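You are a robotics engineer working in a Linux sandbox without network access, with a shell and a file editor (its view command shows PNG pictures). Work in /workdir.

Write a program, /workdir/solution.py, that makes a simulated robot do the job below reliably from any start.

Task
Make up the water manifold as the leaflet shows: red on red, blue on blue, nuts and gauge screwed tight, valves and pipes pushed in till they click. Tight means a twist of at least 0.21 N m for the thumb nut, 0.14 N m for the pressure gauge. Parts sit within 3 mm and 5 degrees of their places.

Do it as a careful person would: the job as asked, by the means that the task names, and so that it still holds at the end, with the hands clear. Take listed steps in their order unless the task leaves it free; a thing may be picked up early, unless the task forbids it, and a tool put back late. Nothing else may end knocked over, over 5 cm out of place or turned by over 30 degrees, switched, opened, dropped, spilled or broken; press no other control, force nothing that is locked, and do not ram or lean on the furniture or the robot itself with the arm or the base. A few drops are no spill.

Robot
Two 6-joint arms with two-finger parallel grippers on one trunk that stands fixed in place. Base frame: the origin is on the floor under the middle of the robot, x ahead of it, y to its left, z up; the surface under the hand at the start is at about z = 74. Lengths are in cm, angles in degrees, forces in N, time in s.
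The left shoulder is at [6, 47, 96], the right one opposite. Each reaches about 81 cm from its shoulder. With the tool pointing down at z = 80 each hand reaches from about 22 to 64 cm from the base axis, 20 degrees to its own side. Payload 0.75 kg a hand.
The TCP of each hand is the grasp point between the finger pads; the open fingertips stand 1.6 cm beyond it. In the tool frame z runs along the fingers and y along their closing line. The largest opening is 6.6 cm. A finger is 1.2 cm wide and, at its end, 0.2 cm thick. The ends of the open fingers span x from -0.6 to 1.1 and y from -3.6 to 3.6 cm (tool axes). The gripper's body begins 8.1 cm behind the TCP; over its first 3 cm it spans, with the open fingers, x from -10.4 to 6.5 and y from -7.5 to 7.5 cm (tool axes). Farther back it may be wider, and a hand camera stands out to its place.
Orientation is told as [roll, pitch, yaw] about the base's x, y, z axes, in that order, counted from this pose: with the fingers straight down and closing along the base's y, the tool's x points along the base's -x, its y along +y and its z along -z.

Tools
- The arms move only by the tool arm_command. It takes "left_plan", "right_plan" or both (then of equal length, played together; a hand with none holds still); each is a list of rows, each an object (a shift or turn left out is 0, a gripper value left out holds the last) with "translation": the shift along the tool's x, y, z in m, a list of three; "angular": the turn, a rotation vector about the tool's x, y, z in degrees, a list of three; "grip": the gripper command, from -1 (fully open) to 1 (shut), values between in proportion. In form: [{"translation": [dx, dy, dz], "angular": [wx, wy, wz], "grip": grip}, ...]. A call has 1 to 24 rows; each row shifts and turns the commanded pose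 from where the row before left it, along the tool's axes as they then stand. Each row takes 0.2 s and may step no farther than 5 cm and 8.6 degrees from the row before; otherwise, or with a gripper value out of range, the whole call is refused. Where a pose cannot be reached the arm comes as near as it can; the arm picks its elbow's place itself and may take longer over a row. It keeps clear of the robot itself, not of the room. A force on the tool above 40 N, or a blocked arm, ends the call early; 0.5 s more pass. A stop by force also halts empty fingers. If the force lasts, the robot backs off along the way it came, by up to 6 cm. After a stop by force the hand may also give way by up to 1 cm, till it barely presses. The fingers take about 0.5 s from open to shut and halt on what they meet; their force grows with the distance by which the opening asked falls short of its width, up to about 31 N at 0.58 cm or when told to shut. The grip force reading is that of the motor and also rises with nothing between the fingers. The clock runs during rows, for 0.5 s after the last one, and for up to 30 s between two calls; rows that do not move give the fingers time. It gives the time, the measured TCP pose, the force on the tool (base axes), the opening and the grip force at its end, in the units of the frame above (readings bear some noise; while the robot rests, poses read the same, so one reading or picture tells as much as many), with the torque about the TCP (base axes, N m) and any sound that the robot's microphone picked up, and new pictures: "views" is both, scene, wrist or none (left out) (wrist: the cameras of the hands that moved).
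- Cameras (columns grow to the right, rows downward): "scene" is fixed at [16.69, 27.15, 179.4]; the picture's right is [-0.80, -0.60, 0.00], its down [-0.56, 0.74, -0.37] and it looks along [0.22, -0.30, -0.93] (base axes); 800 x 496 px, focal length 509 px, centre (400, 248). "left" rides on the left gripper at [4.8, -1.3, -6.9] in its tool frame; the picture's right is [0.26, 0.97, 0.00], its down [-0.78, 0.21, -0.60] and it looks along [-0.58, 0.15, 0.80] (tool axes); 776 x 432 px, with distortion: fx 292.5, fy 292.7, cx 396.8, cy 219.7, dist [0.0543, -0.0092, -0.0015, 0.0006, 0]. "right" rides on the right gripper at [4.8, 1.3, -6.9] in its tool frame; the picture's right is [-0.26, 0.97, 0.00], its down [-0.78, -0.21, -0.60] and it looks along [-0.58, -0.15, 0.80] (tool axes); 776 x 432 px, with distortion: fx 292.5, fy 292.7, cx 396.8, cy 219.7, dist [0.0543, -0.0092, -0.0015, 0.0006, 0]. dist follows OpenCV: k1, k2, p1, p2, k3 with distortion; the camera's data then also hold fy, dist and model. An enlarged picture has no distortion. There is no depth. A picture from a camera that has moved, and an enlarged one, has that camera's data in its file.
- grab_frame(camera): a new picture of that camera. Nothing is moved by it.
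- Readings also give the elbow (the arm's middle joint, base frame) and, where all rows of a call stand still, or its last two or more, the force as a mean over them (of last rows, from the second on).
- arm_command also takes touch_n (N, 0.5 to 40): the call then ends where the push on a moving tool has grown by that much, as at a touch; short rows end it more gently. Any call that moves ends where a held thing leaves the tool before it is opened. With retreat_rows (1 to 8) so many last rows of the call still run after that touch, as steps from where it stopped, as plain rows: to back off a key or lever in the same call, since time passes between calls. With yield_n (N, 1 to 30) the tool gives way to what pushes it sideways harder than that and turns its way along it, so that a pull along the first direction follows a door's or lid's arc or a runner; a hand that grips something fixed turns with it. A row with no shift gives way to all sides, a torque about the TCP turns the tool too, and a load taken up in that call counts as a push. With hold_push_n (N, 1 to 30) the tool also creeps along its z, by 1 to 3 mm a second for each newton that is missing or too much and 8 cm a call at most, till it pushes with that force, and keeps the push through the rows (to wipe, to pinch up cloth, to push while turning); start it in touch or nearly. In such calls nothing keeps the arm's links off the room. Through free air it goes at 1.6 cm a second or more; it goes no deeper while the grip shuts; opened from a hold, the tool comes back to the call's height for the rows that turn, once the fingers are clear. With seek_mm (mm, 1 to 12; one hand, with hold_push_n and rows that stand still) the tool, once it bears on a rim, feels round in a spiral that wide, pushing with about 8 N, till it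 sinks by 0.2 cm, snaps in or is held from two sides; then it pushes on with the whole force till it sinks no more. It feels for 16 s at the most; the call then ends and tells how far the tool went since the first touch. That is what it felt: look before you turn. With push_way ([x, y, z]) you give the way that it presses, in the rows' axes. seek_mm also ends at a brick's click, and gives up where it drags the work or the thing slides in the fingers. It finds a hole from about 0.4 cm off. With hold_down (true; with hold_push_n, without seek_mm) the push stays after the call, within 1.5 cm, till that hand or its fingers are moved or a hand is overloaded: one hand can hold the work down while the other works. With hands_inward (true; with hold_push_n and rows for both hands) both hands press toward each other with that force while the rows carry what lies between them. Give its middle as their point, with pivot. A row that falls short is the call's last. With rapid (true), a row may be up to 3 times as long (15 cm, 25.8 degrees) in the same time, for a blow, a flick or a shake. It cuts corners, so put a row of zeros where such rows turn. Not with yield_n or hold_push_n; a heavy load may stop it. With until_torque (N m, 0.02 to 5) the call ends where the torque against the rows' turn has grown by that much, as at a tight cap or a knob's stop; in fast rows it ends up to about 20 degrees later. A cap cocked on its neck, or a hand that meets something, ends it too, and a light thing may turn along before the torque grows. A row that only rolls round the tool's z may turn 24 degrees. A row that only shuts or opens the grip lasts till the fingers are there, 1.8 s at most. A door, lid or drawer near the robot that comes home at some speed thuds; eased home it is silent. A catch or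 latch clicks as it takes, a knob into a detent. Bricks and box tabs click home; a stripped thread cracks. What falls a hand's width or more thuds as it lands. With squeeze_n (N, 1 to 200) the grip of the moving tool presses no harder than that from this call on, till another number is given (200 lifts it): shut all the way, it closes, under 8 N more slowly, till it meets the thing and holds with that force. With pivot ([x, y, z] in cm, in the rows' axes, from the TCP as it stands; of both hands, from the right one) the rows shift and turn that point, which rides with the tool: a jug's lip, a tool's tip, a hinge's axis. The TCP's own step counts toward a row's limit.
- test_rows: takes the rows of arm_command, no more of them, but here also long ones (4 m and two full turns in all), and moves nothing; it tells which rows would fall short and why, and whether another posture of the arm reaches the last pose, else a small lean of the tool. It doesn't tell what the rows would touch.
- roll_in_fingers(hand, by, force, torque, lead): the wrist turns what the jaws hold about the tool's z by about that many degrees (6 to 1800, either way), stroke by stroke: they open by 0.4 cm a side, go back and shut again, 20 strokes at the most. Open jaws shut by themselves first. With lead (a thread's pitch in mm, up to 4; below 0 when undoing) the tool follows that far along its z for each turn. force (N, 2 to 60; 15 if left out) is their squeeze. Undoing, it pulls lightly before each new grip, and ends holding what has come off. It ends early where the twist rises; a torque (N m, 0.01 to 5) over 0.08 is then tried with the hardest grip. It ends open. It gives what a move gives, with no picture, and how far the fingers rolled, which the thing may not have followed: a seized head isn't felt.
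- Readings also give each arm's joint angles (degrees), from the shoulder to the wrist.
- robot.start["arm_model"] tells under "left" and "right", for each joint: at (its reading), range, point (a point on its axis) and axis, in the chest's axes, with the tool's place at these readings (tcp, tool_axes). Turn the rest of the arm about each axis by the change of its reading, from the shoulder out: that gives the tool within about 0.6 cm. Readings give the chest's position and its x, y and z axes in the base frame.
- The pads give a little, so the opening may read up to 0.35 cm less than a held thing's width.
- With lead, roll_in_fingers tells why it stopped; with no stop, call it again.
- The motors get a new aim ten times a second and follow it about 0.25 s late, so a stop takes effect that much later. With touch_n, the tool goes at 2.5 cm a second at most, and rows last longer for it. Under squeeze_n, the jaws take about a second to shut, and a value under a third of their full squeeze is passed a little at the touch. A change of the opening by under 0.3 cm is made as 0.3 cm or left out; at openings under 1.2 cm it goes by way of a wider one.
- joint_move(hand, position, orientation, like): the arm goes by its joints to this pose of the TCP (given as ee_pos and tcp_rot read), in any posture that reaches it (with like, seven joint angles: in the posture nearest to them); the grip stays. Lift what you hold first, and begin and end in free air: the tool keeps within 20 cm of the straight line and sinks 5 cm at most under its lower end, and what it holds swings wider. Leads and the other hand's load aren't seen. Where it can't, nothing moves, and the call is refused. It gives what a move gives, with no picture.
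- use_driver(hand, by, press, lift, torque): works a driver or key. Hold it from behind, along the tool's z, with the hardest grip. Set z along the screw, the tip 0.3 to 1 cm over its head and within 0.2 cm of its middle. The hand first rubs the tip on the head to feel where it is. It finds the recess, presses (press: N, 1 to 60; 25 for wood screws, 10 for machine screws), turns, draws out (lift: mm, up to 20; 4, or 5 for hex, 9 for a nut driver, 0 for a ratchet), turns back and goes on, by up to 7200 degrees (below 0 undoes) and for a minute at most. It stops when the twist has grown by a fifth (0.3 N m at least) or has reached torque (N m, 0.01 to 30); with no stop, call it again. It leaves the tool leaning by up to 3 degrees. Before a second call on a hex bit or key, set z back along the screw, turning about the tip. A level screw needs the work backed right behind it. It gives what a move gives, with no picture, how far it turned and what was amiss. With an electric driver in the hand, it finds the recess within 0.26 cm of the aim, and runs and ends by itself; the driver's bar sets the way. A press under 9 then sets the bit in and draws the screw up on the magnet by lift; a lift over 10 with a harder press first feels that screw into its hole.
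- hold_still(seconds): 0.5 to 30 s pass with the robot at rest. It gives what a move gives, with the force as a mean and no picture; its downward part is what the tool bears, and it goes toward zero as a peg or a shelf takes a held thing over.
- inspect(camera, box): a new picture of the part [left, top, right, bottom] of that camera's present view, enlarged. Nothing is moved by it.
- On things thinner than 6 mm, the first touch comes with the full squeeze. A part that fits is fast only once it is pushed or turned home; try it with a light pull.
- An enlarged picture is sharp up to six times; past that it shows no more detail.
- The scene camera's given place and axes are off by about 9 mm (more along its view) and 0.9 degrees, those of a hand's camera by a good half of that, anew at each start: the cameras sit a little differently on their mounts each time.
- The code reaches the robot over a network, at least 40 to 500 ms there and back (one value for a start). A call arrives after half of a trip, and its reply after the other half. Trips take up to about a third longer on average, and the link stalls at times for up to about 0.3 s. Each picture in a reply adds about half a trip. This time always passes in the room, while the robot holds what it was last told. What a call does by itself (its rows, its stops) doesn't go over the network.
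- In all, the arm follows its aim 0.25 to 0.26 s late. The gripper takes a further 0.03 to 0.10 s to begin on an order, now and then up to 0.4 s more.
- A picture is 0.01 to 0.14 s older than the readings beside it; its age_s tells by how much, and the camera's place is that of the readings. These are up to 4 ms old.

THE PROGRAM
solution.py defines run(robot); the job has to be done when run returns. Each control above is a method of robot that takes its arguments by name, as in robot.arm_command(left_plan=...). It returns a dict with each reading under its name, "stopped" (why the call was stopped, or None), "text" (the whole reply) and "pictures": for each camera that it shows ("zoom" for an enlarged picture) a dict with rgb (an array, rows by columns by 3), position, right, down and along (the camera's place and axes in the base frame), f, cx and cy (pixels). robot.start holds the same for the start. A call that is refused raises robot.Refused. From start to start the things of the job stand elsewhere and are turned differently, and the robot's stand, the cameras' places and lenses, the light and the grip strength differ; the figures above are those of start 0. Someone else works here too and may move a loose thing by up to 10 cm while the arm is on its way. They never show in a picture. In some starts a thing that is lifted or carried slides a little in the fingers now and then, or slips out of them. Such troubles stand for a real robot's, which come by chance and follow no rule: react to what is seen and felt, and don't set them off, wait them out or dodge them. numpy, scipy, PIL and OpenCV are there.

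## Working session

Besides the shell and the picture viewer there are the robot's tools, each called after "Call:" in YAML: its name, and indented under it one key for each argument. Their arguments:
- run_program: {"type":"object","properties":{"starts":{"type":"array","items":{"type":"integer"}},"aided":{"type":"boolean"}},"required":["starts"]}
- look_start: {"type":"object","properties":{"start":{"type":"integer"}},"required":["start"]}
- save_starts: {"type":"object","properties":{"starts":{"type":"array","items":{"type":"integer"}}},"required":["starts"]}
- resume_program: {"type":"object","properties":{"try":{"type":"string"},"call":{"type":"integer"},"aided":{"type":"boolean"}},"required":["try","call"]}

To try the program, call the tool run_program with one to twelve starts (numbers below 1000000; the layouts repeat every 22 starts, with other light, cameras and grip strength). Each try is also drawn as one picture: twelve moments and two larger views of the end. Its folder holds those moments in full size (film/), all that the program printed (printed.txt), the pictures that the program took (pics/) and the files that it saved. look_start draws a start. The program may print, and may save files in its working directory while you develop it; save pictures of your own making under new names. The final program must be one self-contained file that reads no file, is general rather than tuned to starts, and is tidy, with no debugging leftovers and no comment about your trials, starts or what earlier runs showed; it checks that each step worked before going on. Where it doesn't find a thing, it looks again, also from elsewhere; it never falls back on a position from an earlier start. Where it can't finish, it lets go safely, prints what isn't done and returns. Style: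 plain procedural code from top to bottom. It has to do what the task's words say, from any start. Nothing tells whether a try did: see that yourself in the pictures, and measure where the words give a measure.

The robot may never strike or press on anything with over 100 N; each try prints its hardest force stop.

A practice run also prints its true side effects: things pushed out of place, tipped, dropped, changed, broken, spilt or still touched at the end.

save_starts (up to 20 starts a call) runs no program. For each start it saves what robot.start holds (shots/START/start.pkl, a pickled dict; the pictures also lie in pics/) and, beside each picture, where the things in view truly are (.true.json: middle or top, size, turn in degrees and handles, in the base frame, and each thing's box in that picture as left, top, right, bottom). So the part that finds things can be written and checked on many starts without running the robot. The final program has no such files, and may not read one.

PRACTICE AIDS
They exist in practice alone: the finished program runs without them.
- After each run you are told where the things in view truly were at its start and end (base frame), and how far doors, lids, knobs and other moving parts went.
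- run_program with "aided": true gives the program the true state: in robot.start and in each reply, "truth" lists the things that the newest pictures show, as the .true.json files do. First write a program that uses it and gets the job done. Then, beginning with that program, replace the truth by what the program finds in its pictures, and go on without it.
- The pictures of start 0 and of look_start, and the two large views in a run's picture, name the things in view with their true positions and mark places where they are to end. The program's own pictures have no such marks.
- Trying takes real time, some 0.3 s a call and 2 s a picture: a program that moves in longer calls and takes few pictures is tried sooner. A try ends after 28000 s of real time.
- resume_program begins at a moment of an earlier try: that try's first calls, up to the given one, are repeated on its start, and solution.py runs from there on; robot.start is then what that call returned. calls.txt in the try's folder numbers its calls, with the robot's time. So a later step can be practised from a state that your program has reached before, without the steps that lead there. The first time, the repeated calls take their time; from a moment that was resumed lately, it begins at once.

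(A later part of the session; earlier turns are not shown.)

```bash
cd /workdir && cat src/a_geom.py src/c_rays.py src/e_fit.py
```

```text
"""Assembles the water manifold of the leaflet with two arms.

Every part has a small solid model. The models are fitted to the edges in the pictures: in the scene camera to
find the parts, in the hand cameras to find where the hand and the part in it truly are. Lengths are in cm.
"""
from types import SimpleNamespace as Record

import cv2
import numpy as np
from scipy.spatial import ConvexHull
from scipy.spatial.transform import Rotation

# ---------------------------------------------------------------- poses

X, Y, Z = np.eye(3)


def unit(v):
    return np.asarray(v, float) / np.linalg.norm(v, axis=-1, keepdims=True)


def turn(vector):
    """Rotation matrix of a rotation vector in degrees."""
    return cv2.Rodrigues(np.radians(np.asarray(vector, float)))[0]


def turn_vector(rotation):
    return Rotation.from_matrix(rotation).as_rotvec(degrees=True)


def pose(position=(0, 0, 0), rotation=np.eye(3)):
    matrix = np.eye(4)
    matrix[:3, :3], matrix[:3, 3] = rotation, position
    return matrix


def flat_pose(x, y, z, yaw=0.0):
    return pose((x, y, z), turn(Z * yaw))


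def inverse(matrix):
    return pose(-matrix[:3, :3].T @ matrix[:3, 3], matrix[:3, :3].T)


def apply(matrix, points):
    return np.asarray(points) @ matrix[:3, :3].T + matrix[:3, 3]


def shifted(matrix, shift):
    return pose(matrix[:3, 3] + shift, matrix[:3, :3])


def twist_pose(twist):
    return pose(twist[:3], turn(twist[3:]))


def pose_twist(matrix):
    return np.r_[matrix[:3, 3], turn_vector(matrix[:3, :3])]


def yaw_of(matrix):
    return np.degrees(np.arctan2(matrix[1, 0], matrix[0, 0]))


def wrap(angle, period=360.0):
    return (angle + period / 2) % period - period / 2


def angle_between(a, b):
    return np.degrees(np.arccos(np.clip(unit(a) @ unit(b), -1, 1)))


def gap(a, b):
    """Distance and angle between two poses."""
    return np.linalg.norm(a[:3, 3] - b[:3, 3]), np.linalg.norm(turn_vector(a[:3, :3].T @ b[:3, :3]))


# ---------------------------------------------------------------- solid models

WOOD, RED, BLUE, BRASS, COPPER, WHITE, BLACK, STEEL, HOLE, BORE, HAND, SILVER, ANY = range(13)
ALONG_X, ALONG_Y = turn(Y * 90), turn(X * -90)


def lathe(profile, at=(0, 0, 0), axes=np.eye(3)):
    """A solid of revolution from rows (radius, height, material of the surface up to the next row)."""
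    return 'lathe', pose(at, axes), profile


def prism(outline, bottom, top, material, at=(0, 0, 0), axes=np.eye(3), top_outline=None):
    low = np.c_[outline, [bottom] * len(outline)]
    high = np.c_[outline if top_outline is None else top_outline, [top] * len(outline)]
    return 'prism', pose(at, axes), (low, high, material)


def rectangle(x, y):
    return [(x[0], y[0]), (x[1], y[0]), (x[1], y[1]), (x[0], y[1])]


def box(x, y, z, material):
    return prism(rectangle(x, y), *z, material)


def polygon(sides, radius, phase=0.0):
    angles = np.radians(phase + np.arange(sides) * 360 / sides)
    return radius * np.c_[np.cos(angles), np.sin(angles)]


def steps(length, spacing=0.12):
    count = max(2, int(length / spacing + 0.37))
    return (np.arange(count) + 0.5) / count


def make_shape(solids):
    """Turns solids into surfaces for casting rays and into points along their sharp edges."""
    bands, planes, materials, edges, corners = [], [], [], [np.zeros((0, 6))], []
    for kind, frame, data in solids:
        if kind == 'lathe':
            for (r0, z0, material), (r1, z1, _) in zip(data, data[1:]):
                bands.append([*frame[:3, 3], *frame[:3, 2], r0, z0, r1, z1 + 1e-4 * (z0 == z1), material])
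            for radius, height, _ in data:
                corners += list(apply(frame, np.c_[polygon(4, radius * 1.42), [height] * 4]))
                if radius > 0:
                    angles = 2 * np.pi * steps(2 * np.pi * radius)
                    ring = np.c_[np.cos(angles), np.sin(angles), 0 * angles]
                    edges.append(np.c_[apply(frame, radius * ring + Z * height), np.cross(Z, ring) @ frame[:3, :3].T])
            continue
        low, high = apply(frame, data[0]), apply(frame, data[1])
        for starts, ends in ((low, np.roll(low, 1, 0)), (high, np.roll(high, 1, 0)), (low, high)):
            for a, b in zip(starts, ends):
                along = steps(np.linalg.norm(b - a))[:, None]
                edges.append(np.c_[a + along * (b - a), np.tile(unit(b - a), (len(along), 1))])
        planes.append(np.unique(ConvexHull(np.r_[low, high]).equations.round(5), axis=0))
        materials.append(data[2])
        corners += [*low, *high]
    most = max([len(p) for p in planes], default=1)
    planes = np.array([np.resize(p, (most, 4)) for p in planes]).reshape(-1, most, 4)
    return Record(bands=np.array(bands).reshape(-1, 11), planes=planes, materials=np.array(materials, int),
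                  edges=np.concatenate(edges), low=np.min(corners, 0), high=np.max(corners, 0))


def hit_shape(shape, eye, rays):
    """Distance to the first surface along each unit ray, in the shape's frame, and that surface's material."""
    distances = []
    if len(shape.bands):
        offset, axis = eye - shape.bands[:, :3], shape.bands[:, 3:6]
        r0, z0, r1, z1 = shape.bands[:, 6:10].T
        slope, height, climb = (r1 - r0) / (z1 - z0), (offset * axis).sum(1), rays @ axis.T
        radius = r0 + slope * (height - z0)
        a = 1 - climb ** 2 * (1 + slope ** 2)
        b = rays @ offset.T - climb * (height + slope * radius)
        root = np.sqrt(b * b - a * ((offset ** 2).sum(1) - height ** 2 - radius ** 2))
        both = np.stack([(-b - root) / a, (root - b) / a])
        level = height + both * climb
        distances.append(np.where((both > 0) & ((level - z0) * (level - z1) <= 0), both, np.inf).min(0))
    if len(shape.planes):
        closing = np.einsum('kmi,ni->mnk', shape.planes[..., :3], rays, optimize=True)
        crossing = -(shape.planes[..., :3] @ eye + shape.planes[..., 3]).T[:, None] / closing
        enter = np.where(closing < 0, crossing, -np.inf).max(0)
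        leave = np.where(closing >= 0, crossing, np.inf).min(0)
        distances.append(np.where((enter < leave) & (enter > 0), enter, np.inf))
    distances = np.concatenate(distances, 1)
    first = distances.argmin(1)
    return distances[np.arange(len(rays)), first], np.r_[shape.bands[:, 10].astype(int), shape.materials][first]


def cast(things, eye, rays):
    """Distance, material and index of the first thing along each unit ray from the eye."""
    distance, material, owner = np.full(len(rays), np.inf), np.full(len(rays), ANY), np.full(len(rays), -1)
    with np.errstate(divide='ignore', invalid='ignore'):
        for index, thing in enumerate(things):
            local_eye, local = apply(inverse(thing.pose), eye), rays @ thing.pose[:3, :3]
            a, b = (thing.shape.low - local_eye) / local, (thing.shape.high - local_eye) / local
            enter, leave = np.minimum(a, b).max(1), np.maximum(a, b).min(1)
            near = np.flatnonzero((enter <= leave) & (leave > 0) & (enter < distance))
            if len(near):
                found, surface = hit_shape(thing.shape, local_eye, local[near])
                nearer = found < distance[near]
                near = near[nearer]
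                distance[near], material[near], owner[near] = found[nearer], surface[nearer], index
    return distance, material, owner


def outline_points(thing, eye):
    """Points and tangents along a thing's sharp edges and along the silhouettes of its cylinders."""
    local_eye, rows = apply(inverse(thing.pose), eye), [thing.shape.edges]
    for band in thing.shape.bands:
        centre, axis, (r0, z0, r1, z1) = band[:3], band[3:6], band[6:10]
        across = local_eye - centre - axis * ((local_eye - centre) @ axis)
        away = np.linalg.norm(across)
        if r0 == r1 and away > r0 * 1.05:
            along = (z0 + steps(abs(z1 - z0)) * (z1 - z0))[:, None] * axis + centre
            for side in (-1, 1):
                out = (across * r0 + side * np.sqrt(away ** 2 - r0 ** 2) * np.cross(axis, across)) / away ** 2
                rows.append(np.c_[along + r0 * out, np.tile(axis, (len(along), 1))])
    rows = np.concatenate(rows)
    return apply(thing.pose, rows[:, :3]), rows[:, 3:] @ thing.pose[:3, :3].T


# ---------------------------------------------------------------- fitting models to pictures

# For each material: its usual colour, and how much its lightness and its two hues vary (on a log scale).
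LOOKS = {WOOD: ((185, 145, 100), (0.25, 0.04, 0.05)), RED: ((180, 45, 45), (0.3, 0.2, 0.1)),
         BLUE: ((45, 80, 165), (0.3, 0.12, 0.12)), BRASS: ((165, 115, 35), (0.5, 0.1, 0.2)),
         COPPER: ((180, 90, 45), (0.4, 0.12, 0.12)), WHITE: ((230, 225, 215), (0.2, 0.04, 0.04)),
         BLACK: ((45, 44, 44), (0.25, 0.05, 0.05)), STEEL: ((160, 155, 150), (0.4, 0.05, 0.05)),
         HOLE: ((45, 32, 20), (0.3, 0.1, 0.1)), BORE: ((65, 38, 10), (0.35, 0.15, 0.2)),
         HAND: ((50, 50, 50), (0.3, 0.05, 0.05)), SILVER: ((200, 190, 175), (0.35, 0.06, 0.08)),
         ANY: ((185, 145, 100), (0.5, 0.2, 0.2))}


def colour_features(rgb):
    """Lightness and two hues on a log scale, so that an edge looks alike in any light."""
    mix = np.array([[1 / 3, 1 / 3, 1 / 3], [1, -1, 0], [0, 1, -1]], np.float32)
    return np.log(np.asarray(rgb, np.float32) + 25) @ mix.T


COLOUR = colour_features([LOOKS[m][0] for m in sorted(LOOKS)])
SPREAD = np.array([LOOKS[m][1] for m in sorted(LOOKS)])


def make_view(picture):
    """A pinhole view of a picture that the robot sent."""
    rgb, f, cx, cy = picture['rgb'], picture['f'], picture['cx'], picture['cy']
    valid = np.ones(rgb.shape[:2], np.uint8)
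    if picture.get('dist') is not None:
        real = np.array([[f, 0, cx - 0.5], [0, picture.get('fy', f), cy - 0.5], [0, 0, 1]])
        ideal = np.array([[f, 0, cx - 0.5], [0, f, cy - 0.5], [0, 0, 1]])
        maps = cv2.initUndistortRectifyMap(real, np.array(picture['dist']), None, ideal, rgb.shape[1::-1], cv2.CV_32FC1)
        rgb = cv2.remap(rgb, *maps, cv2.INTER_LINEAR, borderMode=cv2.BORDER_REPLICATE)
        valid = cv2.remap(valid, *maps, cv2.INTER_NEAREST)
    axes = Rotation.from_matrix(np.c_[picture['right'], picture['down'], picture['along']]).as_matrix()
    return Record(rgb=rgb, features=colour_features(rgb), f=f, centre=np.array([cx - 0.5, cy - 0.5]),
                  pose=pose(picture['position'], axes), valid=valid)


def project(view, points):
    local = apply(inverse(view.pose), points)
    return view.centre + view.f * local[..., :2] / np.maximum(local[..., 2:], 1e-3)


def pixel_rays(view, pixels):
    return unit(np.c_[(pixels - view.centre) / view.f, np.ones(len(pixels))]) @ view.pose[:3, :3].T


def in_view(view, pixels, margin=3):
    size = np.array(view.valid.shape[::-1])
    inside = ((pixels >= margin) & (pixels < size - margin)).all(-1)
    cell = np.clip(pixels, 0, size - 1).astype(int)
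    return inside & (view.valid[cell[..., 1], cell[..., 0]] > 0)


def look_up(image, pixels):
    grid = np.ascontiguousarray(pixels, np.float32)
    return cv2.remap(image, grid, None, cv2.INTER_LINEAR, borderMode=cv2.BORDER_REPLICATE)


def visible_edges(view, group, others, most=1500, spacing=2.5):
    """Where the group's models say that one material meets another in the view, and how that edge should look."""
    eye, things = view.pose[:3, 3], list(group) + list(others)
    outlines = [outline_points(thing, eye) for thing in group]
    points, tangents = (np.concatenate(rows) for rows in zip(*outlines))
    owner = np.repeat(np.arange(len(group)), [len(rows[0]) for rows in outlines])
    pixels = project(view, points)
    along = project(view, points + 0.12 * tangents) - pixels
    length = np.linalg.norm(along, axis=1) + 1e-9
    normals = np.c_[along[:, 1], -along[:, 0]] / length[:, None]
    share = np.minimum(length / spacing, 1) * in_view(view, pixels) * ((points - eye) @ view.pose[:3, 2] > 2)
    share *= min(1, 4 * most / max(share.sum(), 1))
    keep = np.flatnonzero(np.diff(np.floor(np.cumsum(share)), prepend=0) > 0)

    def beside(offset):
        both = np.r_[pixels[keep] + offset * normals[keep], pixels[keep] - offset * normals[keep]]
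        return [values.reshape(2, -1) for values in cast(things, eye, pixel_rays(view, both))]

    distance, sides, hit = beside(0.25)
    away = np.linalg.norm(points[keep] - eye, axis=1)
    good = (sides[0] != sides[1]) & (sides != HAND).all(0) & (hit == owner[keep]).any(0)
    good &= np.abs(distance.min(0) - away) < 0.15 + np.sqrt(away / view.f)
    keep, sides = keep[good], sides[:, good]
    good = (beside(1.8)[1] == sides).all(0)
    keep, sides = keep[good], sides[:, good]
    step = COLOUR[sides[0]] - COLOUR[sides[1]]
    weights = step / (SPREAD[sides[0]] ** 2 + SPREAD[sides[1]] ** 2 + np.array([0.1, 0.05, 0.05]) ** 2)
    contrast = (weights * step).sum(1)
    good = contrast > 1.5
    keep, weights = keep[good], weights[good] / contrast[good, None]
    return Record(points=points[keep], pixels=pixels[keep], normals=normals[keep], weights=weights.astype(np.float32),
                  owner=owner[keep], index=keep, sides=sides[:, good])


def pixel_motion(view, points, frame):
    """How far each point moves in the picture for a unit of each shift and turn about the frame."""
    local = apply(inverse(view.pose), points)
    by_point = np.zeros((len(points), 2, 3))
    by_point[:, 0, 0] = by_point[:, 1, 1] = 1
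    by_point[:, :, 2] = -local[:, :2] / local[:, 2:]
    by_point = by_point * (view.f / local[:, 2, None, None]) @ view.pose[:3, :3].T
    turns = [np.radians(np.cross(axis, points - frame[:3, 3])) for axis in frame[:3, :3].T]
    return np.concatenate([by_point @ frame[:3, :3], by_point @ np.stack(turns, 2)], 2)


def gradient_images(view, pixels, margin, blur):
    """The smoothed colour gradients around the pixels, scaled so that a full step reads 1, and their corner."""
    low = np.maximum(pixels.min(0) - margin, 0).astype(int)
    high = (pixels.max(0) + margin + 2).astype(int)
    smooth = cv2.GaussianBlur(view.features[low[1]:high[1], low[0]:high[0]], (0, 0), blur)
    scale = 2.5 * np.hypot(blur, 0.9) / 2
    return [cv2.Sobel(smooth, cv2.CV_32F, *order, ksize=1, scale=scale) for order in ((1, 0), (0, 1))], low


def edge_strength(gradients, corner, pixels, normals, weights):
    """How much the picture looks like the expected edge at pixels (edges by trials by 2)."""
    across = sum(look_up(image, pixels - corner) * normals[:, axis, None, None].astype(np.float32)
                 for axis, image in enumerate(gradients))
    return np.einsum('ntc,nc->nt', across, weights)


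def search(view, edges, frame, sigma):
    """The move within the given spread that lays the edges best on the picture, by narrowing random trials."""
    chosen = np.linspace(0, len(edges.points) - 1, min(260, len(edges.points))).astype(int)
    pixels, normals, weights = edges.pixels[chosen], edges.normals[chosen], edges.weights[chosen]
    motion = pixel_motion(view, edges.points[chosen], frame) * sigma
    random = np.random.default_rng(0)
    reach = np.sqrt(np.median((motion ** 2).sum((1, 2))))
    trials, blur = random.normal(size=(2500, 6)), reach / 3.5
    trials[0] = 0
    while True:
        blur = max(blur, 1.0)
        gradients, corner = gradient_images(view, pixels, 3 * reach + 8, blur)
        moved = pixels[:, None] + np.einsum('nij,tj->nti', motion, trials, optimize=True)
        strength = edge_strength(gradients, corner, moved, normals, weights)
        score = np.clip(strength, -0.15, 0.6).mean(0) - 0.004 * (trials ** 2).sum(1)
        best = trials[np.argsort(-score)[:25]]
        if blur <= 1.0:
            return best[0] * sigma
        blur /= 1.45
        spread = np.linalg.inv(np.einsum('nij,nik->jk', motion, motion) / len(motion) / (0.7 * blur) ** 2 + 5 * np.eye(6))
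        trials = np.r_[best, np.repeat(best, 24, 0) + random.multivariate_normal(np.zeros(6), spread, 600)]


def edge_offsets(view, edges, reach):
    """For each edge point, the offsets along its normal at which the picture has such an edge, and their strengths."""
    offsets = np.arange(-reach - 0.5, reach + 0.6, 0.5)
    gradients, corner = gradient_images(view, edges.pixels, reach + 6, 0.8)
    line = edges.pixels[:, None] + offsets[None, :, None] * edges.normals[:, None]
    strength = edge_strength(gradients, corner, line, edges.normals, edges.weights)
    before, middle, after = strength[:, :-2], strength[:, 1:-1], strength[:, 2:]
    peak = (middle >= before) & (middle > after) & (middle > 0.2)
    fine = 0.25 * (before - after) / np.minimum(before - 2 * middle + after, -1e-6)
    return offsets[1:-1] + np.where(peak, fine, 0), np.where(peak, np.minimum(middle, 0.8), 0)


def align(view, group, others, frame, sigma, wide=True):
    """Moves the group as one rigid body so that its edges fit the view.

    sigma is the uncertainty of its shifts and turns about the frame. The result tells the move, the share of the
    edge points that were found (in all, and for each thing), their number, and the uncertainty that is left.
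    """
    sigma = np.maximum(np.asarray(sigma, float), 1e-4)
    twist, starts = np.zeros(6), [thing.pose for thing in group]
    result = Record(move=np.eye(4), share=0.0, count=0, shares=np.zeros(len(group)), counts=np.zeros(len(group)),
                    covariance=np.diag(sigma ** 2))

    def edges_now():
        move = frame @ twist_pose(twist) @ inverse(frame)
        moved = [Record(shape=thing.shape, pose=move @ start) for thing, start in zip(group, starts)]
        return visible_edges(view, moved, others)

    edges = edges_now()
    if wide and len(edges.points) >= 12:
        twist = search(view, edges, frame, sigma)
        edges = edges_now()
    for widths in ((3.0, 2.0, 1.5, 1.0), (1.5, 1.0, 0.8, 0.8)):
        if len(edges.points) < 12:
            return result
        offsets, strengths = edge_offsets(view, edges, 2.5 * widths[0])
        slope = np.einsum('ni,nij->nj', edges.normals, pixel_motion(view, edges.points, shifted(frame, frame[:3, :3] @ twist[:3])))
        change = np.zeros(6)
        for width in np.repeat(widths, 2):
            fit = strengths * np.exp(-0.5 * ((offsets - (slope @ change)[:, None]) / width) ** 2)
            fit /= fit.sum(1, keepdims=True) + 0.08
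            weight = fit.sum(1) / (2 * width) ** 2
            normal = slope.T @ (slope * weight[:, None]) + np.diag(sigma ** -2)
            change = np.linalg.solve(normal, slope.T @ ((fit * offsets).sum(1) / (2 * width) ** 2) - twist / sigma ** 2)
        twist = twist + change
        found = ((np.abs(offsets - (slope @ change)[:, None]) < 1.3) & (strengths > 0)).any(1)
        counts = np.bincount(edges.owner, minlength=len(group))
        result = Record(move=frame @ twist_pose(twist) @ inverse(frame), share=found.mean(), count=len(found), counts=counts,
                        shares=np.bincount(edges.owner, found, len(group)) / np.maximum(counts, 1),
                        covariance=np.linalg.inv(normal))
        if widths[0] == 3.0:
            edges = edges_now()
    return result
```

```bash
cd /workdir && cat dev/lib.py dev/pshapes.py dev/w0.py dev/ba.py dev/x0.py dev/P.json
```

```text
import sys, pickle, json, glob, time, os
os.chdir('/workdir')
from PIL import Image
def load_src(*names):
    for n in names: exec(compile(open(n).read(), n, 'exec'), globals())
load_src('src/a_geom.py', 'src/c_rays.py', 'src/e_fit.py')
np.set_printoptions(precision=2, suppress=True, linewidth=180)
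from mont import mont
def overlay(view, group, others=(), scale=1, crop=None, showall=False):
    im = cv2.resize(view.rgb, None, fx=scale, fy=scale, interpolation=cv2.INTER_CUBIC) if scale != 1 else view.rgb.copy()
    e = visible_edges(view, group, others, most=4000)
    if len(e.points):
        o, s = edge_offsets(view, e, 2)
        ok = ((np.abs(o) < 1.3) & (s > 0)).any(1)
        for u, k in zip(e.pixels, ok):
            c = ((u + .5) * scale - .5)
            cv2.circle(im, (int(c[0] * 16), int(c[1] * 16)), 10 if scale < 2 else 16, (0, 255, 0) if k else (255, 0, 255), -1, cv2.LINE_AA, 4)
    if crop is not None: im = im[crop[1] * scale:crop[3] * scale, crop[0] * scale:crop[2] * scale]
    return im
# parametric shapes for measuring
P = dict(bt=1.5, sx=10., sy0=3., sy1=7., px=13., py=5., pox=1.7, poy=2.1, pw=0.35, ph=1.0, str_=0.4, sth=8.7, hexr=0.75, hexh=0.4,
  bx=1.2, by=1.6, bh=4.4, pegr=0.3, pegh=0.6, tr=1.25, tz=2.9, inr=1.1, inx=16., plr=1.1, plx=15., p0=-8.4, p1=-2.8, p2=2.8, p3=8.4, pr=1.2, ptop=6.0, pb0=5.5, pb1=5.9, pbr=1.25, pin=0.8, pch=0.15,
  gr=0.95, gtop=5.6, gin=0.55, cr=1.1, ctop=5.2,
  vsp=0.75, vs1=2.0, vhr=1.35, vh1=2.9, vr=1.2, vr0=3.4, vr1=4.2, vb0=7.1, vb1=7.5, vbr=1.25, hy0=2.1, hy1=2.5, hx=0.6, hz0=2.9, hz1=6.0, hs=3.8,
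  qr=0.75, qc=0.9, qz=9.0, nr=1.6, nz=0.5, nh=0.4, nb=0.9, br=0.45, bpr=0.4,
  gar=2.3, gaz0=2.4, gaz1=4.4, gaf=2.05, gsr=0.5, gsz=1.2, ghr=0.8, thr=0.85)
def socket(r, z0, b0, b1, br, top, rin, ch, at):
    return lathe([(r, z0, BRASS), (r, b0, SILVER), (br, b0, SILVER), (br, b1, SILVER), (r, b1, BRASS), (r, top, BRASS), (rin + ch, top, BRASS), (rin, top - ch, BORE), (rin, top - 1.9, BORE), (0, top - 1.9, BORE)], at)
def solids(kind, col=RED, P=P):
    p = Record(**P)
    if kind == 'board':
        s = [box((-16.5, 16.5), (-10, 10), (0, p.bt), WOOD), box((-p.sx, p.sx), (-p.sy1, -p.sy0), (p.bt, p.bt + .02), RED), box((-p.sx, p.sx), (p.sy0, p.sy1), (p.bt, p.bt + .02), BLUE)]
        for x in (-p.px, p.px):
            s += [lathe([(p.str_, p.bt, ANY), (p.str_, p.sth - 1.5, STEEL), (p.str_, p.sth - .12, STEEL), (p.str_ - .12, p.sth, STEEL), (0, p.sth, STEEL)], (x, 0, 0)), prism(polygon(6, p.hexr), p.bt, p.bt + p.hexh, STEEL, (x, 0, 0))]
            for y in (-p.py, p.py):
                z = (p.bt, p.bt + p.ph)
                s += [box((x - p.pox, x + p.pox), (y - p.poy, y - p.poy + p.pw), z, BLACK), box((x - p.pox, x + p.pox), (y + p.poy - p.pw, y + p.poy), z, BLACK),
                      box((x - p.pox, x - p.pox + p.pw), (y - p.poy, y + p.poy), z, BLACK), box((x + p.pox - p.pw, x + p.pox), (y - p.poy, y + p.poy), z, BLACK)]
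        return s
    if kind == 'header':
        s = [lathe([(p.tr, -p.px + p.bx, COPPER), (p.tr, p.px - p.bx, COPPER)], (0, 0, p.tz), ALONG_X), lathe([(p.inr, p.px + p.bx, col), (p.inr, p.inx, col), (0, p.inx, col)], (0, 0, p.tz), ALONG_X),
             prism(polygon(6, p.plr, P.get('plph', 0)), -p.plx, -p.px - p.bx, BRASS, (0, 0, p.tz), ALONG_X)]
        for x in (-p.px, p.px):
            s += [box((x - p.bx, x + p.bx), (-p.by, p.by), (0, p.bh), col), lathe([(p.pegr, p.bh, col), (p.pegr, p.bh + p.pegh, col), (0, p.bh + p.pegh, col)], (x, 0, 0))]
        for x in (p.p1, p.p2, p.p3): s.append(socket(p.pr, p.tz + .6, p.pb0, p.pb1, p.pbr, p.ptop, p.pin, p.pch, (x, 0, 0)))
        if col == BLUE: s.append(lathe([(p.gr, p.tz + .6, BRASS), (p.gr, p.gtop, BRASS), (p.gin + p.pch, p.gtop, BRASS), (p.gin, p.gtop - p.pch, BORE), (p.gin, p.gtop - 1.2, BORE), (0, p.gtop - 1.2, BORE)], (p.p0, 0, 0)))
        else: s.append(prism(polygon(6, p.cr, P.get('cph', 0)), p.tz + .8, p.ctop, BRASS, (p.p0, 0, 0)))
        return s
    if kind == 'valve':
        return [lathe([(0, 0, COPPER), (p.vsp, 0, COPPER), (p.vsp, p.vs1, COPPER)]), prism(polygon(6, p.vhr, P.get('vph', 0)), p.vs1, p.vh1, BRASS),
                lathe([(p.vr, p.vh1, BRASS), (p.vr, p.vr0, col), (p.vr, p.vr1, BRASS)]), socket(p.vr, p.vr1, p.vb0, p.vb1, p.vbr, 7.6, p.pin, p.pch, (0, 0, 0)),
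                box((-p.hx, p.hx), (-p.hy1, -p.hy0), (p.hz0, p.hz1), col), lathe([(0.3, -p.hy0, BRASS), (0.3, -1.1, BRASS)], (0, 0, p.hs), ALONG_Y)]
    if kind == 'pipe':
        return [lathe([(0, 0, col), (p.qr, 0, col), (p.qr, p.qz, WHITE), (p.qc, p.qz, WHITE), (p.qc, 10, WHITE), (0, 10, WHITE)])]
    if kind == 'nut':
        return [lathe([(p.nh, 0, BRASS), (p.nb, 0, BRASS), (p.nb, p.nz, BRASS)]), prism(polygon(8, p.nr, P.get('nph', 0)), p.nz, 1.7, BLACK), lathe([(p.nh, 1.71, HOLE), (0, 1.71, HOLE)])]
    if kind == 'bar':
        return [box((-1.2, 1.2), (-6.8, 6.8), (0, 1.2), STEEL)] + [lathe([(r, 1.21, HOLE), (0, 1.21, HOLE)], (0, y, 0)) for y, r in ((-p.py, p.bpr), (0, p.br), (p.py, p.bpr))]
    if kind == 'gauge':
        return [lathe([(0, 0, BRASS), (p.gsr, 0, BRASS), (p.gsr, p.gsz, BRASS)]), prism(polygon(6, p.ghr), p.gsz, p.gaz0, BRASS), lathe([(0, p.gaz0, BLACK), (p.gar, p.gaz0, BLACK), (p.gar, p.gaz1, BLACK), (p.gaf, p.gaz1, WHITE), (0, p.gaz1, WHITE)])]
    if kind == 'finger':
        lv = [(p.fz0, p.fa0, p.fb0, 0, p.fy0), (p.fz1, p.fa1, p.fb1, p.fi1, p.fy1), (p.fz2, -2.1, p.fb2, 0.52, p.fy2), (p.fz3, -2.4, p.fb3, 0.6, p.fy3), (-5.9, -2.7, p.fb3, 0.7, p.fy3), (-6.5, -2.3, 2.5, 0.7, p.fy3), (-8.1, -2.3, 2.5, 0.7, p.fy3)]
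        sg = 1 if col == RED else -1
        return [prism(rectangle((a[1], a[2]), (sg * a[3], sg * a[4])), a[0], b[0], P.get('fm', HAND), top_outline=rectangle((b[1], b[2]), (sg * b[3], sg * b[4]))) for a, b in zip(lv, lv[1:])]
P.update(fz0=1.6, fa0=-0.5, fb0=0.5, fy0=0.2, fz1=-2.6, fa1=-1.6, fb1=2.0, fi1=0., fy1=1.8, fz2=-4.0, fa2=-2.0, fb2=3.2, fi2=0., fy2=2.3)
P.update(py=5.5, sy0=3.2, sy1=7.8, p0=-9, p1=-3, p2=3, p3=9, bx=1.1, pox=1.55, poy=2.05)
P.update(fz3=-4.6, fb3=3.0, fy3=2.6)
sys_path=__import__('sys').path.insert(0,'/workdir/dev')
import lib; from lib import *
lib.load_src('dev/pshapes.py'); from lib import *
def world(truth):
    W=[]
    for t in truth:
        n=t['name']; c=t['centre']; col=RED if c[1]>0 else BLUE
        T=flat_pose(c[0],c[1],t['foot_top_z'][0],t['yaw'])
        k={'manifold backboard':'board','hot header':'header','cold header':'header','clamp bar':'bar','shutoff valve':'valve','branch pipe':'pipe','thumb nut':'nut'}[n]
        if k=='header': T=T@pose((-.5,0,0))
        if k=='valve': T=T@pose((0,.6,0))
        W.append(Record(kind=k,col=col,pose=T,shape=make_shape(solids(k,col))))
    return W
if __name__=='__main__':
  L=pickle.load(open('runs/004_start0/log.pkl','rb'))
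  W=world(L[0][2]['truth'])
  table=Record(pose=np.eye(4),shape=make_shape([box((26,100),(-80,80),(70,74),WOOD)]))
  trays=[Record(pose=h.pose@pose((0,s*9.5,0)),shape=make_shape([box((-15,15),(-12,12),(-2.4,0),WOOD)])) for h,s in ((W[1],-1),(W[3],1))]
  ims=[]
  for i in (3,4,5):
    v=make_view(L[i][2]['pictures']['zoom'])
    t=time.time()
    r=align(v,W,[table]+trays,pose((42,0,76)),[1.2,1.2,1,.5,.5,.6])
    print(time.time()-t,r.share,r.count,pose_twist(pose((-42,0,-76))@r.move@pose((42,0,76))))
    v.pose=inverse(r.move)@v.pose
    ims.append(overlay(v,W,[table]+trays))
  mont(ims)
__import__('sys').path.insert(0,'/workdir/dev')
from w0 import *
R0=np.diag([-1.,1,-1])
def rpy2R(r): return Rotation.from_euler('xyz', r, degrees=True).as_matrix() @ R0
def toolpose(r,h): return pose(r[h+'_ee_pos'],rpy2R(r[h+'_tcp_rot']))
def bundle(shots, keys, iters=((8,3),(5,2),(3,1.2),(2,.8),(2,.8)), psig=0.3, verbose=True):
    """shots: Records(view, group, others, cam=Record(frame(), sigma, twist)); things have .kind .col .pose .sigma(optional) .twist"""
    P0=dict(P)
    blocks=[]
    for s in shots:
        for o in [s.cam]+[getattr(t,'rigid',t) for t in s.group]:
            if getattr(o,'sigma',None) is not None and not any(o is b for b in blocks):
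                blocks.append(o); o.twist=getattr(o,'twist',np.zeros(6))
    for i,b in enumerate(blocks): b.at=len(keys)+6*i
    n=len(keys)+6*len(blocks)
    for reach,width in iters:
        kinds={(t.kind,t.col) for s in shots for t in s.group}
        sh={k:make_shape(solids(*k)) for k in kinds}
        dsh={}
        for j,key in enumerate(keys):
            Q=dict(P); Q[key]=Q.get(key,0)+1e-3
            for k in kinds:
                if pickle.dumps(solids(*k,Q))!=pickle.dumps(solids(*k,P)): dsh[j,k]=make_shape(solids(*k,Q))
        rows=[]
        for s in shots:
            for t in s.group: t.shape=sh[t.kind,t.col]
            v=s.view; e=visible_edges(v,s.group,s.others,most=2500); eye=v.pose[:3,3]
            if len(e.points)<10: continue
            o,st=edge_offsets(v,e,reach*getattr(s,'k',1)//1)
            J=np.zeros((len(e.points),n)); base=0
            for ti,t in enumerate(s.group):
                pts=outline_points(t,eye)[0]; m=np.flatnonzero(e.owner==ti); idx=e.index[m]-base; base+=len(pts)
                if not len(m): continue
                for j in range(len(keys)):
                    if (j,(t.kind,t.col)) in dsh:
                        p2=outline_points(Record(shape=dsh[j,(t.kind,t.col)],pose=t.pose),eye)[0]
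                        if len(p2)==len(pts): J[m,j]=((project(v,p2[idx])-e.pixels[m])*e.normals[m]).sum(1)/1e-3
                if getattr(t,'sigma',None) is not None: J[m,t.at:t.at+6]=np.einsum('ni,nij->nj',e.normals[m],pixel_motion(v,e.points[m],t.pose))
            if s.cam.sigma is not None: J[:,s.cam.at:s.cam.at+6]=-np.einsum('ni,nij->nj',e.normals,pixel_motion(v,e.points,v.pose))
            rows.append((J,o,st,s))
        sig=np.r_[[psig if not k.endswith('ph') or k=='ph' else 20 for k in keys],np.concatenate([np.maximum(b.sigma,1e-4) for b in blocks])]
        cur=np.r_[[P.get(k,0)-P0.get(k,0) for k in keys],np.concatenate([b.twist for b in blocks])]
        ch=np.zeros(n)
        for it in range(8):
            A=np.diag(sig**-2.); g=-cur/sig**2
            for J,o,st,s in rows:
                fit=st*np.exp(-.5*((o-(J@ch)[:,None])/width)**2); fit/=fit.sum(1,keepdims=True)+.08
                A+=J.T@(J*fit.sum(1)[:,None])/(2*width)**2; g+=J.T@(fit*o).sum(1)/(2*width)**2
            ch=np.linalg.solve(A,g)
        for j,k in enumerate(keys): P[k]=P.get(k,0)+ch[j]
        for b in blocks: b.twist=b.twist+ch[b.at:b.at+6]; b.d=twist_pose(ch[b.at:b.at+6])
        for s in shots:
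            if s.cam.sigma is not None: s.view.pose=s.view.pose@s.cam.d
        for b in blocks:
            if hasattr(b,'pose'): b.pose=b.pose@b.d
        shares=[((np.abs(o-(J@ch)[:,None])<1.3)&(st>0)).any(1).mean() for J,o,st,s in rows]
    sd=np.sqrt(np.diag(np.linalg.inv(A)))
    if verbose:
        print('shares',np.array(shares))
        print(', '.join(f'{k}={P[k]:.3f}'+('?' if sd[j]>0.03 else '') for j,k in enumerate(keys)))
    for s in shots:
        for t in s.group: t.shape=make_shape(solids(t.kind,t.col))
def save_P():
    json.dump({k:float(v) for k,v in P.items() if k!='fm'},open('dev/P.json','w'))
if os.path.exists('dev/P.json'): P.update(json.load(open('dev/P.json')))
MOUNT={'left':pose((4.76,-1.26,-6.94),Rotation.from_matrix(np.array([[.259,-.777,-.574],[.966,.208,.154],[0,-.594,.804]])).as_matrix()),'right':pose((4.76,1.26,-6.94),Rotation.from_matrix(np.array([[-.259,-.777,-.574],[.966,-.208,-.154],[0,-.594,.804]])).as_matrix())}
import numpy as np, pickle, time
from scipy.spatial.transform import Rotation as Rot
R0 = np.diag([-1., 1., -1.])
def rpy2R(r): return Rot.from_euler('xyz', r, degrees=True).as_matrix() @ R0
def R2rpy(R): return Rot.from_matrix(R @ R0).as_euler('xyz', degrees=True)
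def rv(v): return Rot.from_rotvec(v, degrees=True).as_matrix()
def toolR(az, lean=0., roll=0.):
    return rv([0, 0, az]) @ rv([0, -lean, 0]) @ R0 @ rv([0, 0, roll])
LOG = []
class Bot:
    def __init__(s, robot):
        s.r = robot; s.last = dict(robot.start); s.cmd = {h: s.pose(h) for h in ('left', 'right')}
        LOG.append(('start', {}, robot.start, dict(s.cmd)))
    def pose(s, h): return np.array(s.last[h + '_ee_pos']), rpy2R(s.last[h + '_tcp_rot'])
    def call(s, name, **k):
        t = time.time()
        r = getattr(s.r, name)(**k)
        s.last.update({a: b for a, b in r.items() if a != 'pictures'})
        r['real'] = time.time() - t
        LOG.append((name, k, r, dict(s.cmd)))
        return r
    def rows(s, h, p, R, step=4., ang=7.):
        p0, Ra = s.cmd[h]
        w = Rot.from_matrix(Ra.T @ R).as_rotvec(degrees=True)
        n = int(max(1, np.ceil(np.linalg.norm(p - p0) / step), np.ceil(np.linalg.norm(w) / ang)))
        out = []
        for i in range(n):
            Ri = Ra @ rv(w * i / n)
            out.append({'translation': (Ri.T @ (p - p0) / n / 100).tolist(), 'angular': (w / n).tolist()})
        s.cmd[h] = (np.array(p, float), R)
        return out
    def go(s, h, p, R=None, step=4., ang=7., grip=None, show=True, **k):
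        p = np.array(p, float)
        if R is None: R = s.cmd[h][1]
        rows = s.rows(h, p, R, step, ang)
        if grip is not None: rows[0]['grip'] = grip
        while rows:
            r = s.call('arm_command', **{h + '_plan': rows[:24]}, **(k if len(rows) <= 24 else {}))
            rows = rows[24:]
        if show: s.show(h, r)
        return r
    def show(s, h, r):
        p, R = s.cmd[h]; pm, Rm = s.pose(h)
        print(len(LOG) - 1, h[0], 't', r.get('time_s'), 'cmd', p.round(2), 'off', (pm - p).round(2), Rot.from_matrix(Rm @ R.T).as_rotvec(degrees=True).round(1), 'F', s.last[h + '_force'], 'w', s.last[h + '_gripper_width'], r['stopped'] or '', 'real %.1f' % r['real'])
    def grip(s, h, g, **k):
        r = s.call('arm_command', **{h + '_plan': [{'grip': g}]}, **k); s.show(h, r); return r
def save():
    pickle.dump(LOG, open('log.pkl', 'wb'))
{"bt": 1.5, "sx": 10.0, "sy0": 3.2, "sy1": 7.8, "px": 13.0, "py": 5.5, "pox": 1.55, "poy": 2.05, "pw": 0.35, "ph": 1.0, "str_": 0.4, "sth": 8.7, "hexr": 0.75, "hexh": 0.4, "bx": 1.1, "by": 1.6, "bh": 4.4, "pegr": 0.3, "pegh": 0.6, "tr": 1.25, "tz": 2.9, "inr": 1.1, "inx": 16.0, "plr": 1.1, "plx": 15.0, "p0": -9.0, "p1": -3.0, "p2": 3.0, "p3": 9.0, "pr": 1.2, "ptop": 6.0, "pb0": 5.5, "pb1": 5.9, "pbr": 1.25, "pin": 0.8, "pch": 0.15, "gr": 0.95, "gtop": 5.6, "gin": 0.55, "cr": 1.1, "ctop": 5.2, "vsp": 0.75, "vs1": 2.0, "vhr": 1.35, "vh1": 2.9, "vr": 1.2, "vr0": 3.4, "vr1": 4.2, "vb0": 7.1, "vb1": 7.5, "vbr": 1.25, "hy0": 2.1, "hy1": 2.5, "hx": 0.6, "hz0": 2.9, "hz1": 6.0, "hs": 3.8, "qr": 0.75, "qc": 0.9, "qz": 9.0, "nr": 1.6, "nz": 0.5, "nh": 0.4, "nb": 0.9, "br": 0.45, "bpr": 0.4, "gar": 2.3, "gaz0": 2.4, "gaz1": 4.4, "gaf": 2.05, "gsr": 0.5, "gsz": 1.2, "ghr": 0.8, "thr": 0.85, "fz0": 1.6, "fa0": -0.16043646391775562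, "fb0": 0.8152316960957003, "fy0": 0.1540906611133515, "fz1": -3.2, "fa1": -1.8855328272330867, "fb1": 1.818699161494482, "fi1": 0.4624274524992872, "fy1": 2.1044588349950764, "fz2": -3.8, "fa2": -2.0, "fb2": 2.1827540585247993, "fi2": 0.6141932133400788, "fy2": 2.1947154189332045, "fz3": -4.6, "fb3": 2.9734787028820464, "fy3": 2.5938502564891994}
```

View /workdir/start0/pics/000_scene.png

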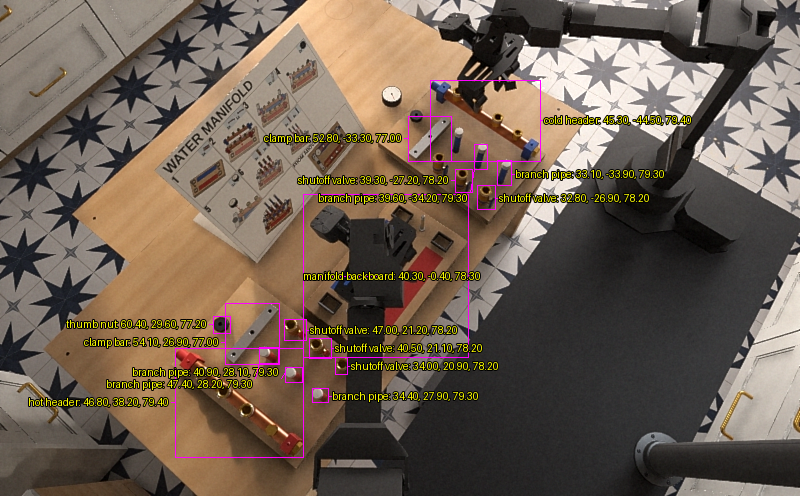

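```bash
cd /workdir && cat solution.py && ls runs/004_start0 runs/004_start0/pics runs/005_start0/pics runs/007_start0/pics view && cat dev/mont.py && python3 -c "
import pickle
for n in ('004','005','007'):
    L=pickle.load(open(f'runs/{n}_start0/log.pkl','rb'))
    print(n,[(i,l[0][:4],list(l[2].get('pictures',{}))) for i,l in enumerate(L) if l[2].get('pictures')])
"
```

```text
import numpy as np, pickle, time
from scipy.spatial.transform import Rotation as Rot
R0 = np.diag([-1., 1., -1.])
def rpy2R(r): return Rot.from_euler('xyz', r, degrees=True).as_matrix() @ R0
def R2rpy(R): return Rot.from_matrix(R @ R0).as_euler('xyz', degrees=True)
def rv(v): return Rot.from_rotvec(v, degrees=True).as_matrix()
def toolR(az, lean=0., roll=0.):
    return rv([0, 0, az]) @ rv([0, -lean, 0]) @ R0 @ rv([0, 0, roll])
LOG = []
class Bot:
    def __init__(s, robot):
        s.r = robot; s.last = dict(robot.start); s.cmd = {h: s.pose(h) for h in ('left', 'right')}
        LOG.append(('start', {}, robot.start, dict(s.cmd)))
    def pose(s, h): return np.array(s.last[h + '_ee_pos']), rpy2R(s.last[h + '_tcp_rot'])
    def call(s, name, **k):
        t = time.time()
        r = getattr(s.r, name)(**k)
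        s.last.update({a: b for a, b in r.items() if a != 'pictures'})
        r['real'] = time.time() - t
        LOG.append((name, k, r, dict(s.cmd)))
        return r
    def rows(s, h, p, R, step=4., ang=7.):
        p0, Ra = s.cmd[h]
        w = Rot.from_matrix(Ra.T @ R).as_rotvec(degrees=True)
        n = int(max(1, np.ceil(np.linalg.norm(p - p0) / step), np.ceil(np.linalg.norm(w) / ang)))
        out = []
        for i in range(n):
            Ri = Ra @ rv(w * i / n)
            out.append({'translation': (Ri.T @ (p - p0) / n / 100).tolist(), 'angular': (w / n).tolist()})
        s.cmd[h] = (np.array(p, float), R)
        return out
    def go(s, h, p, R=None, step=4., ang=7., grip=None, show=True, **k):
        p = np.array(p, float)
        if R is None: R = s.cmd[h][1]
        rows = s.rows(h, p, R, step, ang)
        if grip is not None: rows[0]['grip'] = grip
        while rows:
            r = s.call('arm_command', **{h + '_plan': rows[:24]}, **(k if len(rows) <= 24 else {}))
            rows = rows[24:]
        if show: s.show(h, r)
        return r
    def show(s, h, r):
        p, R = s.cmd[h]; pm, Rm = s.pose(h)
        print(len(LOG) - 1, h[0], 't', r.get('time_s'), 'cmd', p.round(2), 'off', (pm - p).round(2), Rot.from_matrix(Rm @ R.T).as_rotvec(degrees=True).round(1), 'F', s.last[h + '_force'], 'w', s.last[h + '_gripper_width'], r['stopped'] or '', 'real %.1f' % r['real'])
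    def grip(s, h, g, **k):
        r = s.call('arm_command', **{h + '_plan': [{'grip': g}]}, **k); s.show(h, r); return r
def save():
    pickle.dump(LOG, open('log.pkl', 'wb'))
def run(robot):
    b = Bot(robot)
    def exact(h, p, R=None, n=2, **k):
        b.go(h, p, R, show=False, **k)
        for i in range(n):
            e = np.array(p) - b.pose(h)[0]
            if np.linalg.norm(e) > 0.15: b.go(h, b.cmd[h][0] + e, show=(i == n - 1))
    def shot(box=(297, 160, 497, 280)):
        b.call('inspect', camera='left', box=list(box))
    try:
        b.go('left', [33, 22, 93], toolR(-90, 54))
        G = {'centre': [66.8, -35.5, 76.7]}; N = {'centre': [58.6, -34.9, 77.2]}
        P = np.array([33, -2, 92.])
        for az in (0, 90, 45):
            b.go('right', P + [0, 0, -4], toolR(az))
            b.call('grab_frame', camera='left'); shot((297, 180, 497, 400))
        b.go('right', P + [0, 0, -4], toolR(90))
        for g in (-0.5, 0, 0.5, 1):
            b.grip('right', g, views='wrist')
        b.call('grab_frame', camera='left')
        b.grip('right', -1)
        for name, p, az, lean, lift in (('valve', [32.8, -26.9, 81.6], 0, 0, 8), ('pipe', [33.1, -33.9, 83.5], 0, 0, 8), ('nut', np.array(N['centre']) + [0, 0, 1.2], 0, 0, 12), ('gauge', np.array(G['centre']) + [0, 0, 1.6], 15, 20, 12), ('header', [44.8, -44.5, 80.3], -3, 0, 12)):
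            p = np.array(p, float)
            exact('right', p + [0, 0, 6], toolR(az, lean), n=0)
            exact('right', p, step=2)
            b.grip('right', 1, views='wrist')
            c = b.cmd['right'][0].copy()
            b.go('right', c + [0, 0, lift], views='wrist')
            for a in ((az, az + 90) if name in ('valve', 'header') else (az + 60,)):
                b.go('right', P + [0, 0, 2], toolR(a, lean))
                if name == 'header':
                    b.call('grab_frame', camera='left')
                    if a == az:
                        shot((230, 160, 400, 260)); shot((330, 160, 500, 260)); shot((430, 160, 600, 260))
                    else: shot()
                else: shot((337, 175, 457, 285))
            b.go('right', c + [0, 0, lift], toolR(az, lean))
            exact('right', p + [0, 0, 3.5])
            b.go('right', b.cmd['right'][0] - [0, 0, 3.5], step=1, views='wrist')
            b.grip('right', -1)
            b.go('right', c + [0, 0, 12])
    finally:
        save()
runs/004_start0:
calls.txt
film
film.png
log.pkl
pics
printed.txt
solution.py

runs/004_start0/pics:
000_left.json
000_left.png
000_right.json
000_right.png
000_scene.json
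000_scene.png
002_scene.json
002_scene.png
003_zoom.json
003_zoom.png
004_zoom.json
004_zoom.png
005_zoom.json
005_zoom.png
006_zoom.json
006_zoom.png
007_left.json
007_left.png
008_left.json
008_left.png
010_left.json
010_left.png
011_left.json
011_left.png
013_left.json
013_left.png
014_left.json
014_left.png
015_left.json
015_left.png
017_left.json
017_left.png
018_left.json
018_left.png
019_left.json
019_left.png
045_left.json
045_left.png
048_right.json
048_right.png
049_right.json
049_right.png
050_right.json
050_right.png
052_right.json
052_right.png
053_right.json
053_right.png
054_right.json
054_right.png
056_right.json
056_right.png
058_right.json
058_right.png
059_right.json
059_right.png
060_right.json
060_right.png
062_right.json
062_right.png
063_zoom.json
063_zoom.png

runs/005_start0/pics:
000_left.json
000_left.png
000_right.json
000_right.png
000_scene.json
000_scene.png
001_left.json
001_left.png
002_left.json
002_left.png
003_left.json
003_left.png
005_zoom.json
005_zoom.png
013_left.json
013_left.png
013_scene.json
013_scene.png

runs/007_start0/pics:
000_left.json
000_left.png
000_right.json
000_right.png
000_scene.json
000_scene.png
004_left.json
004_left.png
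005_zoom.json
005_zoom.png
007_left.json
007_left.png
008_zoom.json
008_zoom.png
011_left.json
011_left.png
012_zoom.json
012_zoom.png
014_right.json
014_right.png
015_right.json
015_right.png
017_right.json
017_right.png
018_right.json
018_right.png
019_left.json
019_left.png
025_right.json
025_right.png
026_right.json
026_right.png
029_zoom.json
029_zoom.png
031_zoom.json
031_zoom.png
036_right.json
036_right.png
045_right.json
045_right.png
046_right.json
046_right.png
049_zoom.json
049_zoom.png
055_right.json
055_right.png
063_right.json
063_right.png
064_right.json
064_right.png
067_zoom.json
067_zoom.png
073_right.json
073_right.png
082_right.json
082_right.png
083_right.json
083_right.png
086_zoom.json
086_zoom.png
092_right.json
092_right.png
100_right.json
100_right.png
101_right.json
101_right.png
104_left.json
104_left.png
105_zoom.json
105_zoom.png
106_zoom.json
106_zoom.png
107_zoom.json
107_zoom.png
110_left.json
110_left.png
111_zoom.json
111_zoom.png
117_right.json
117_right.png

view:
a.png
b.png
scenes0.png
scenes1.png
scenes2.png
scenes3.png
scenes4.png
import sys
from PIL import Image
def mont(files,out='view/a.png',cols=2,scale=1.0):
    ims=[Image.open(f).convert('RGB') if isinstance(f,str) else Image.fromarray(f) for f in files]
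    if scale!=1: ims=[i.resize((int(i.width*scale),int(i.height*scale)),Image.LANCZOS) for i in ims]
    w=max(i.width for i in ims);h=max(i.height for i in ims)
    im=Image.new('RGB',(w*cols,h*((len(ims)+cols-1)//cols)))
    for k,i in enumerate(ims): im.paste(i,((k%cols)*w,(k//cols)*h))
    im.save(out)
if __name__=='__main__':
    mont(sys.argv[4:],sys.argv[1],int(sys.argv[2]),float(sys.argv[3]))
004 [(0, 'star', ['scene', 'right', 'left']), (2, 'arm_', ['scene']), (3, 'insp', ['zoom']), (4, 'insp', ['zoom']), (5, 'insp', ['zoom']), (6, 'insp', ['zoom']), (7, 'arm_', ['left']), (8, 'arm_', ['left']), (9, 'arm_', ['left']), (10, 'arm_', ['left']), (11, 'arm_', ['left']), (12, 'arm_', ['left']), (13, 'arm_', ['left']), (14, 'arm_', ['left']), (15, 'arm_', ['left']), (16, 'arm_', ['left']), (38, 'grab', ['left']), (40, 'arm_', ['right']), (41, 'arm_', ['right']), (42, 'arm_', ['right']), (43, 'arm_', ['right']), (44, 'arm_', ['right']), (45, 'arm_', ['right']), (46, 'arm_', ['right']), (47, 'arm_', ['right']), (48, 'arm_', ['right']), (49, 'arm_', ['right']), (50, 'arm_', ['right']), (51, 'insp', ['zoom'])]
005 [(0, 'star', ['scene', 'right', 'left']), (1, 'arm_', ['left']), (2, 'arm_', ['left']), (3, 'arm_', ['left']), (4, 'insp', ['zoom']), (11, 'arm_', ['scene', 'left'])]
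007 [(0, 'star', ['scene', 'right', 'left']), (3, 'grab', ['left']), (4, 'insp', ['zoom']), (6, 'grab', ['left']), (7, 'insp', ['zoom']), (9, 'grab', ['left']), (10, 'insp', ['zoom']), (12, 'arm_', ['right']), (13, 'arm_', ['right']), (14, 'arm_', ['right']), (15, 'arm_', ['right']), (16, 'grab', ['left']), (21, 'arm_', ['right']), (22, 'arm_', ['right']), (24, 'insp', ['zoom']), (26, 'insp', ['zoom']), (30, 'arm_', ['right']), (37, 'arm_', ['right']), (38, 'arm_', ['right']), (40, 'insp', ['zoom']), (45, 'arm_', ['right']), (52, 'arm_', ['right']), (53, 'arm_', ['right']), (55, 'insp', ['zoom']), (60, 'arm_', ['right']), (67, 'arm_', ['right']), (68, 'arm_', ['right']), (70, 'insp', ['zoom']), (75, 'arm_', ['right']), (82, 'arm_', ['right']), (83, 'arm_', ['right']), (85, 'grab', ['left']), (86, 'insp', ['zoom']), (87, 'insp', ['zoom']), (88, 'insp', ['zoom']), (90, 'grab', ['left']), (91, 'insp', ['zoom']), (96, 'arm_', ['right'])]
```

```bash
cd /workdir && python3 dev/mont.py view/a.png 2 1.0 runs/004_start0/pics/003_zoom.png runs/004_start0/pics/004_zoom.png runs/004_start0/pics/005_zoom.png runs/004_start0/pics/006_zoom.png && python3 dev/mont.py view/b.png 3 0.8 runs/007_start0/pics/{029,049,067,086,105,106,107,111,031}_zoom.png; python3 -c "
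from PIL import Image
print(Image.open('/workdir/view/a.png').size, Image.open('/workdir/view/b.png').size)"
```

```text
(1600, 992) (1860, 1044)
```

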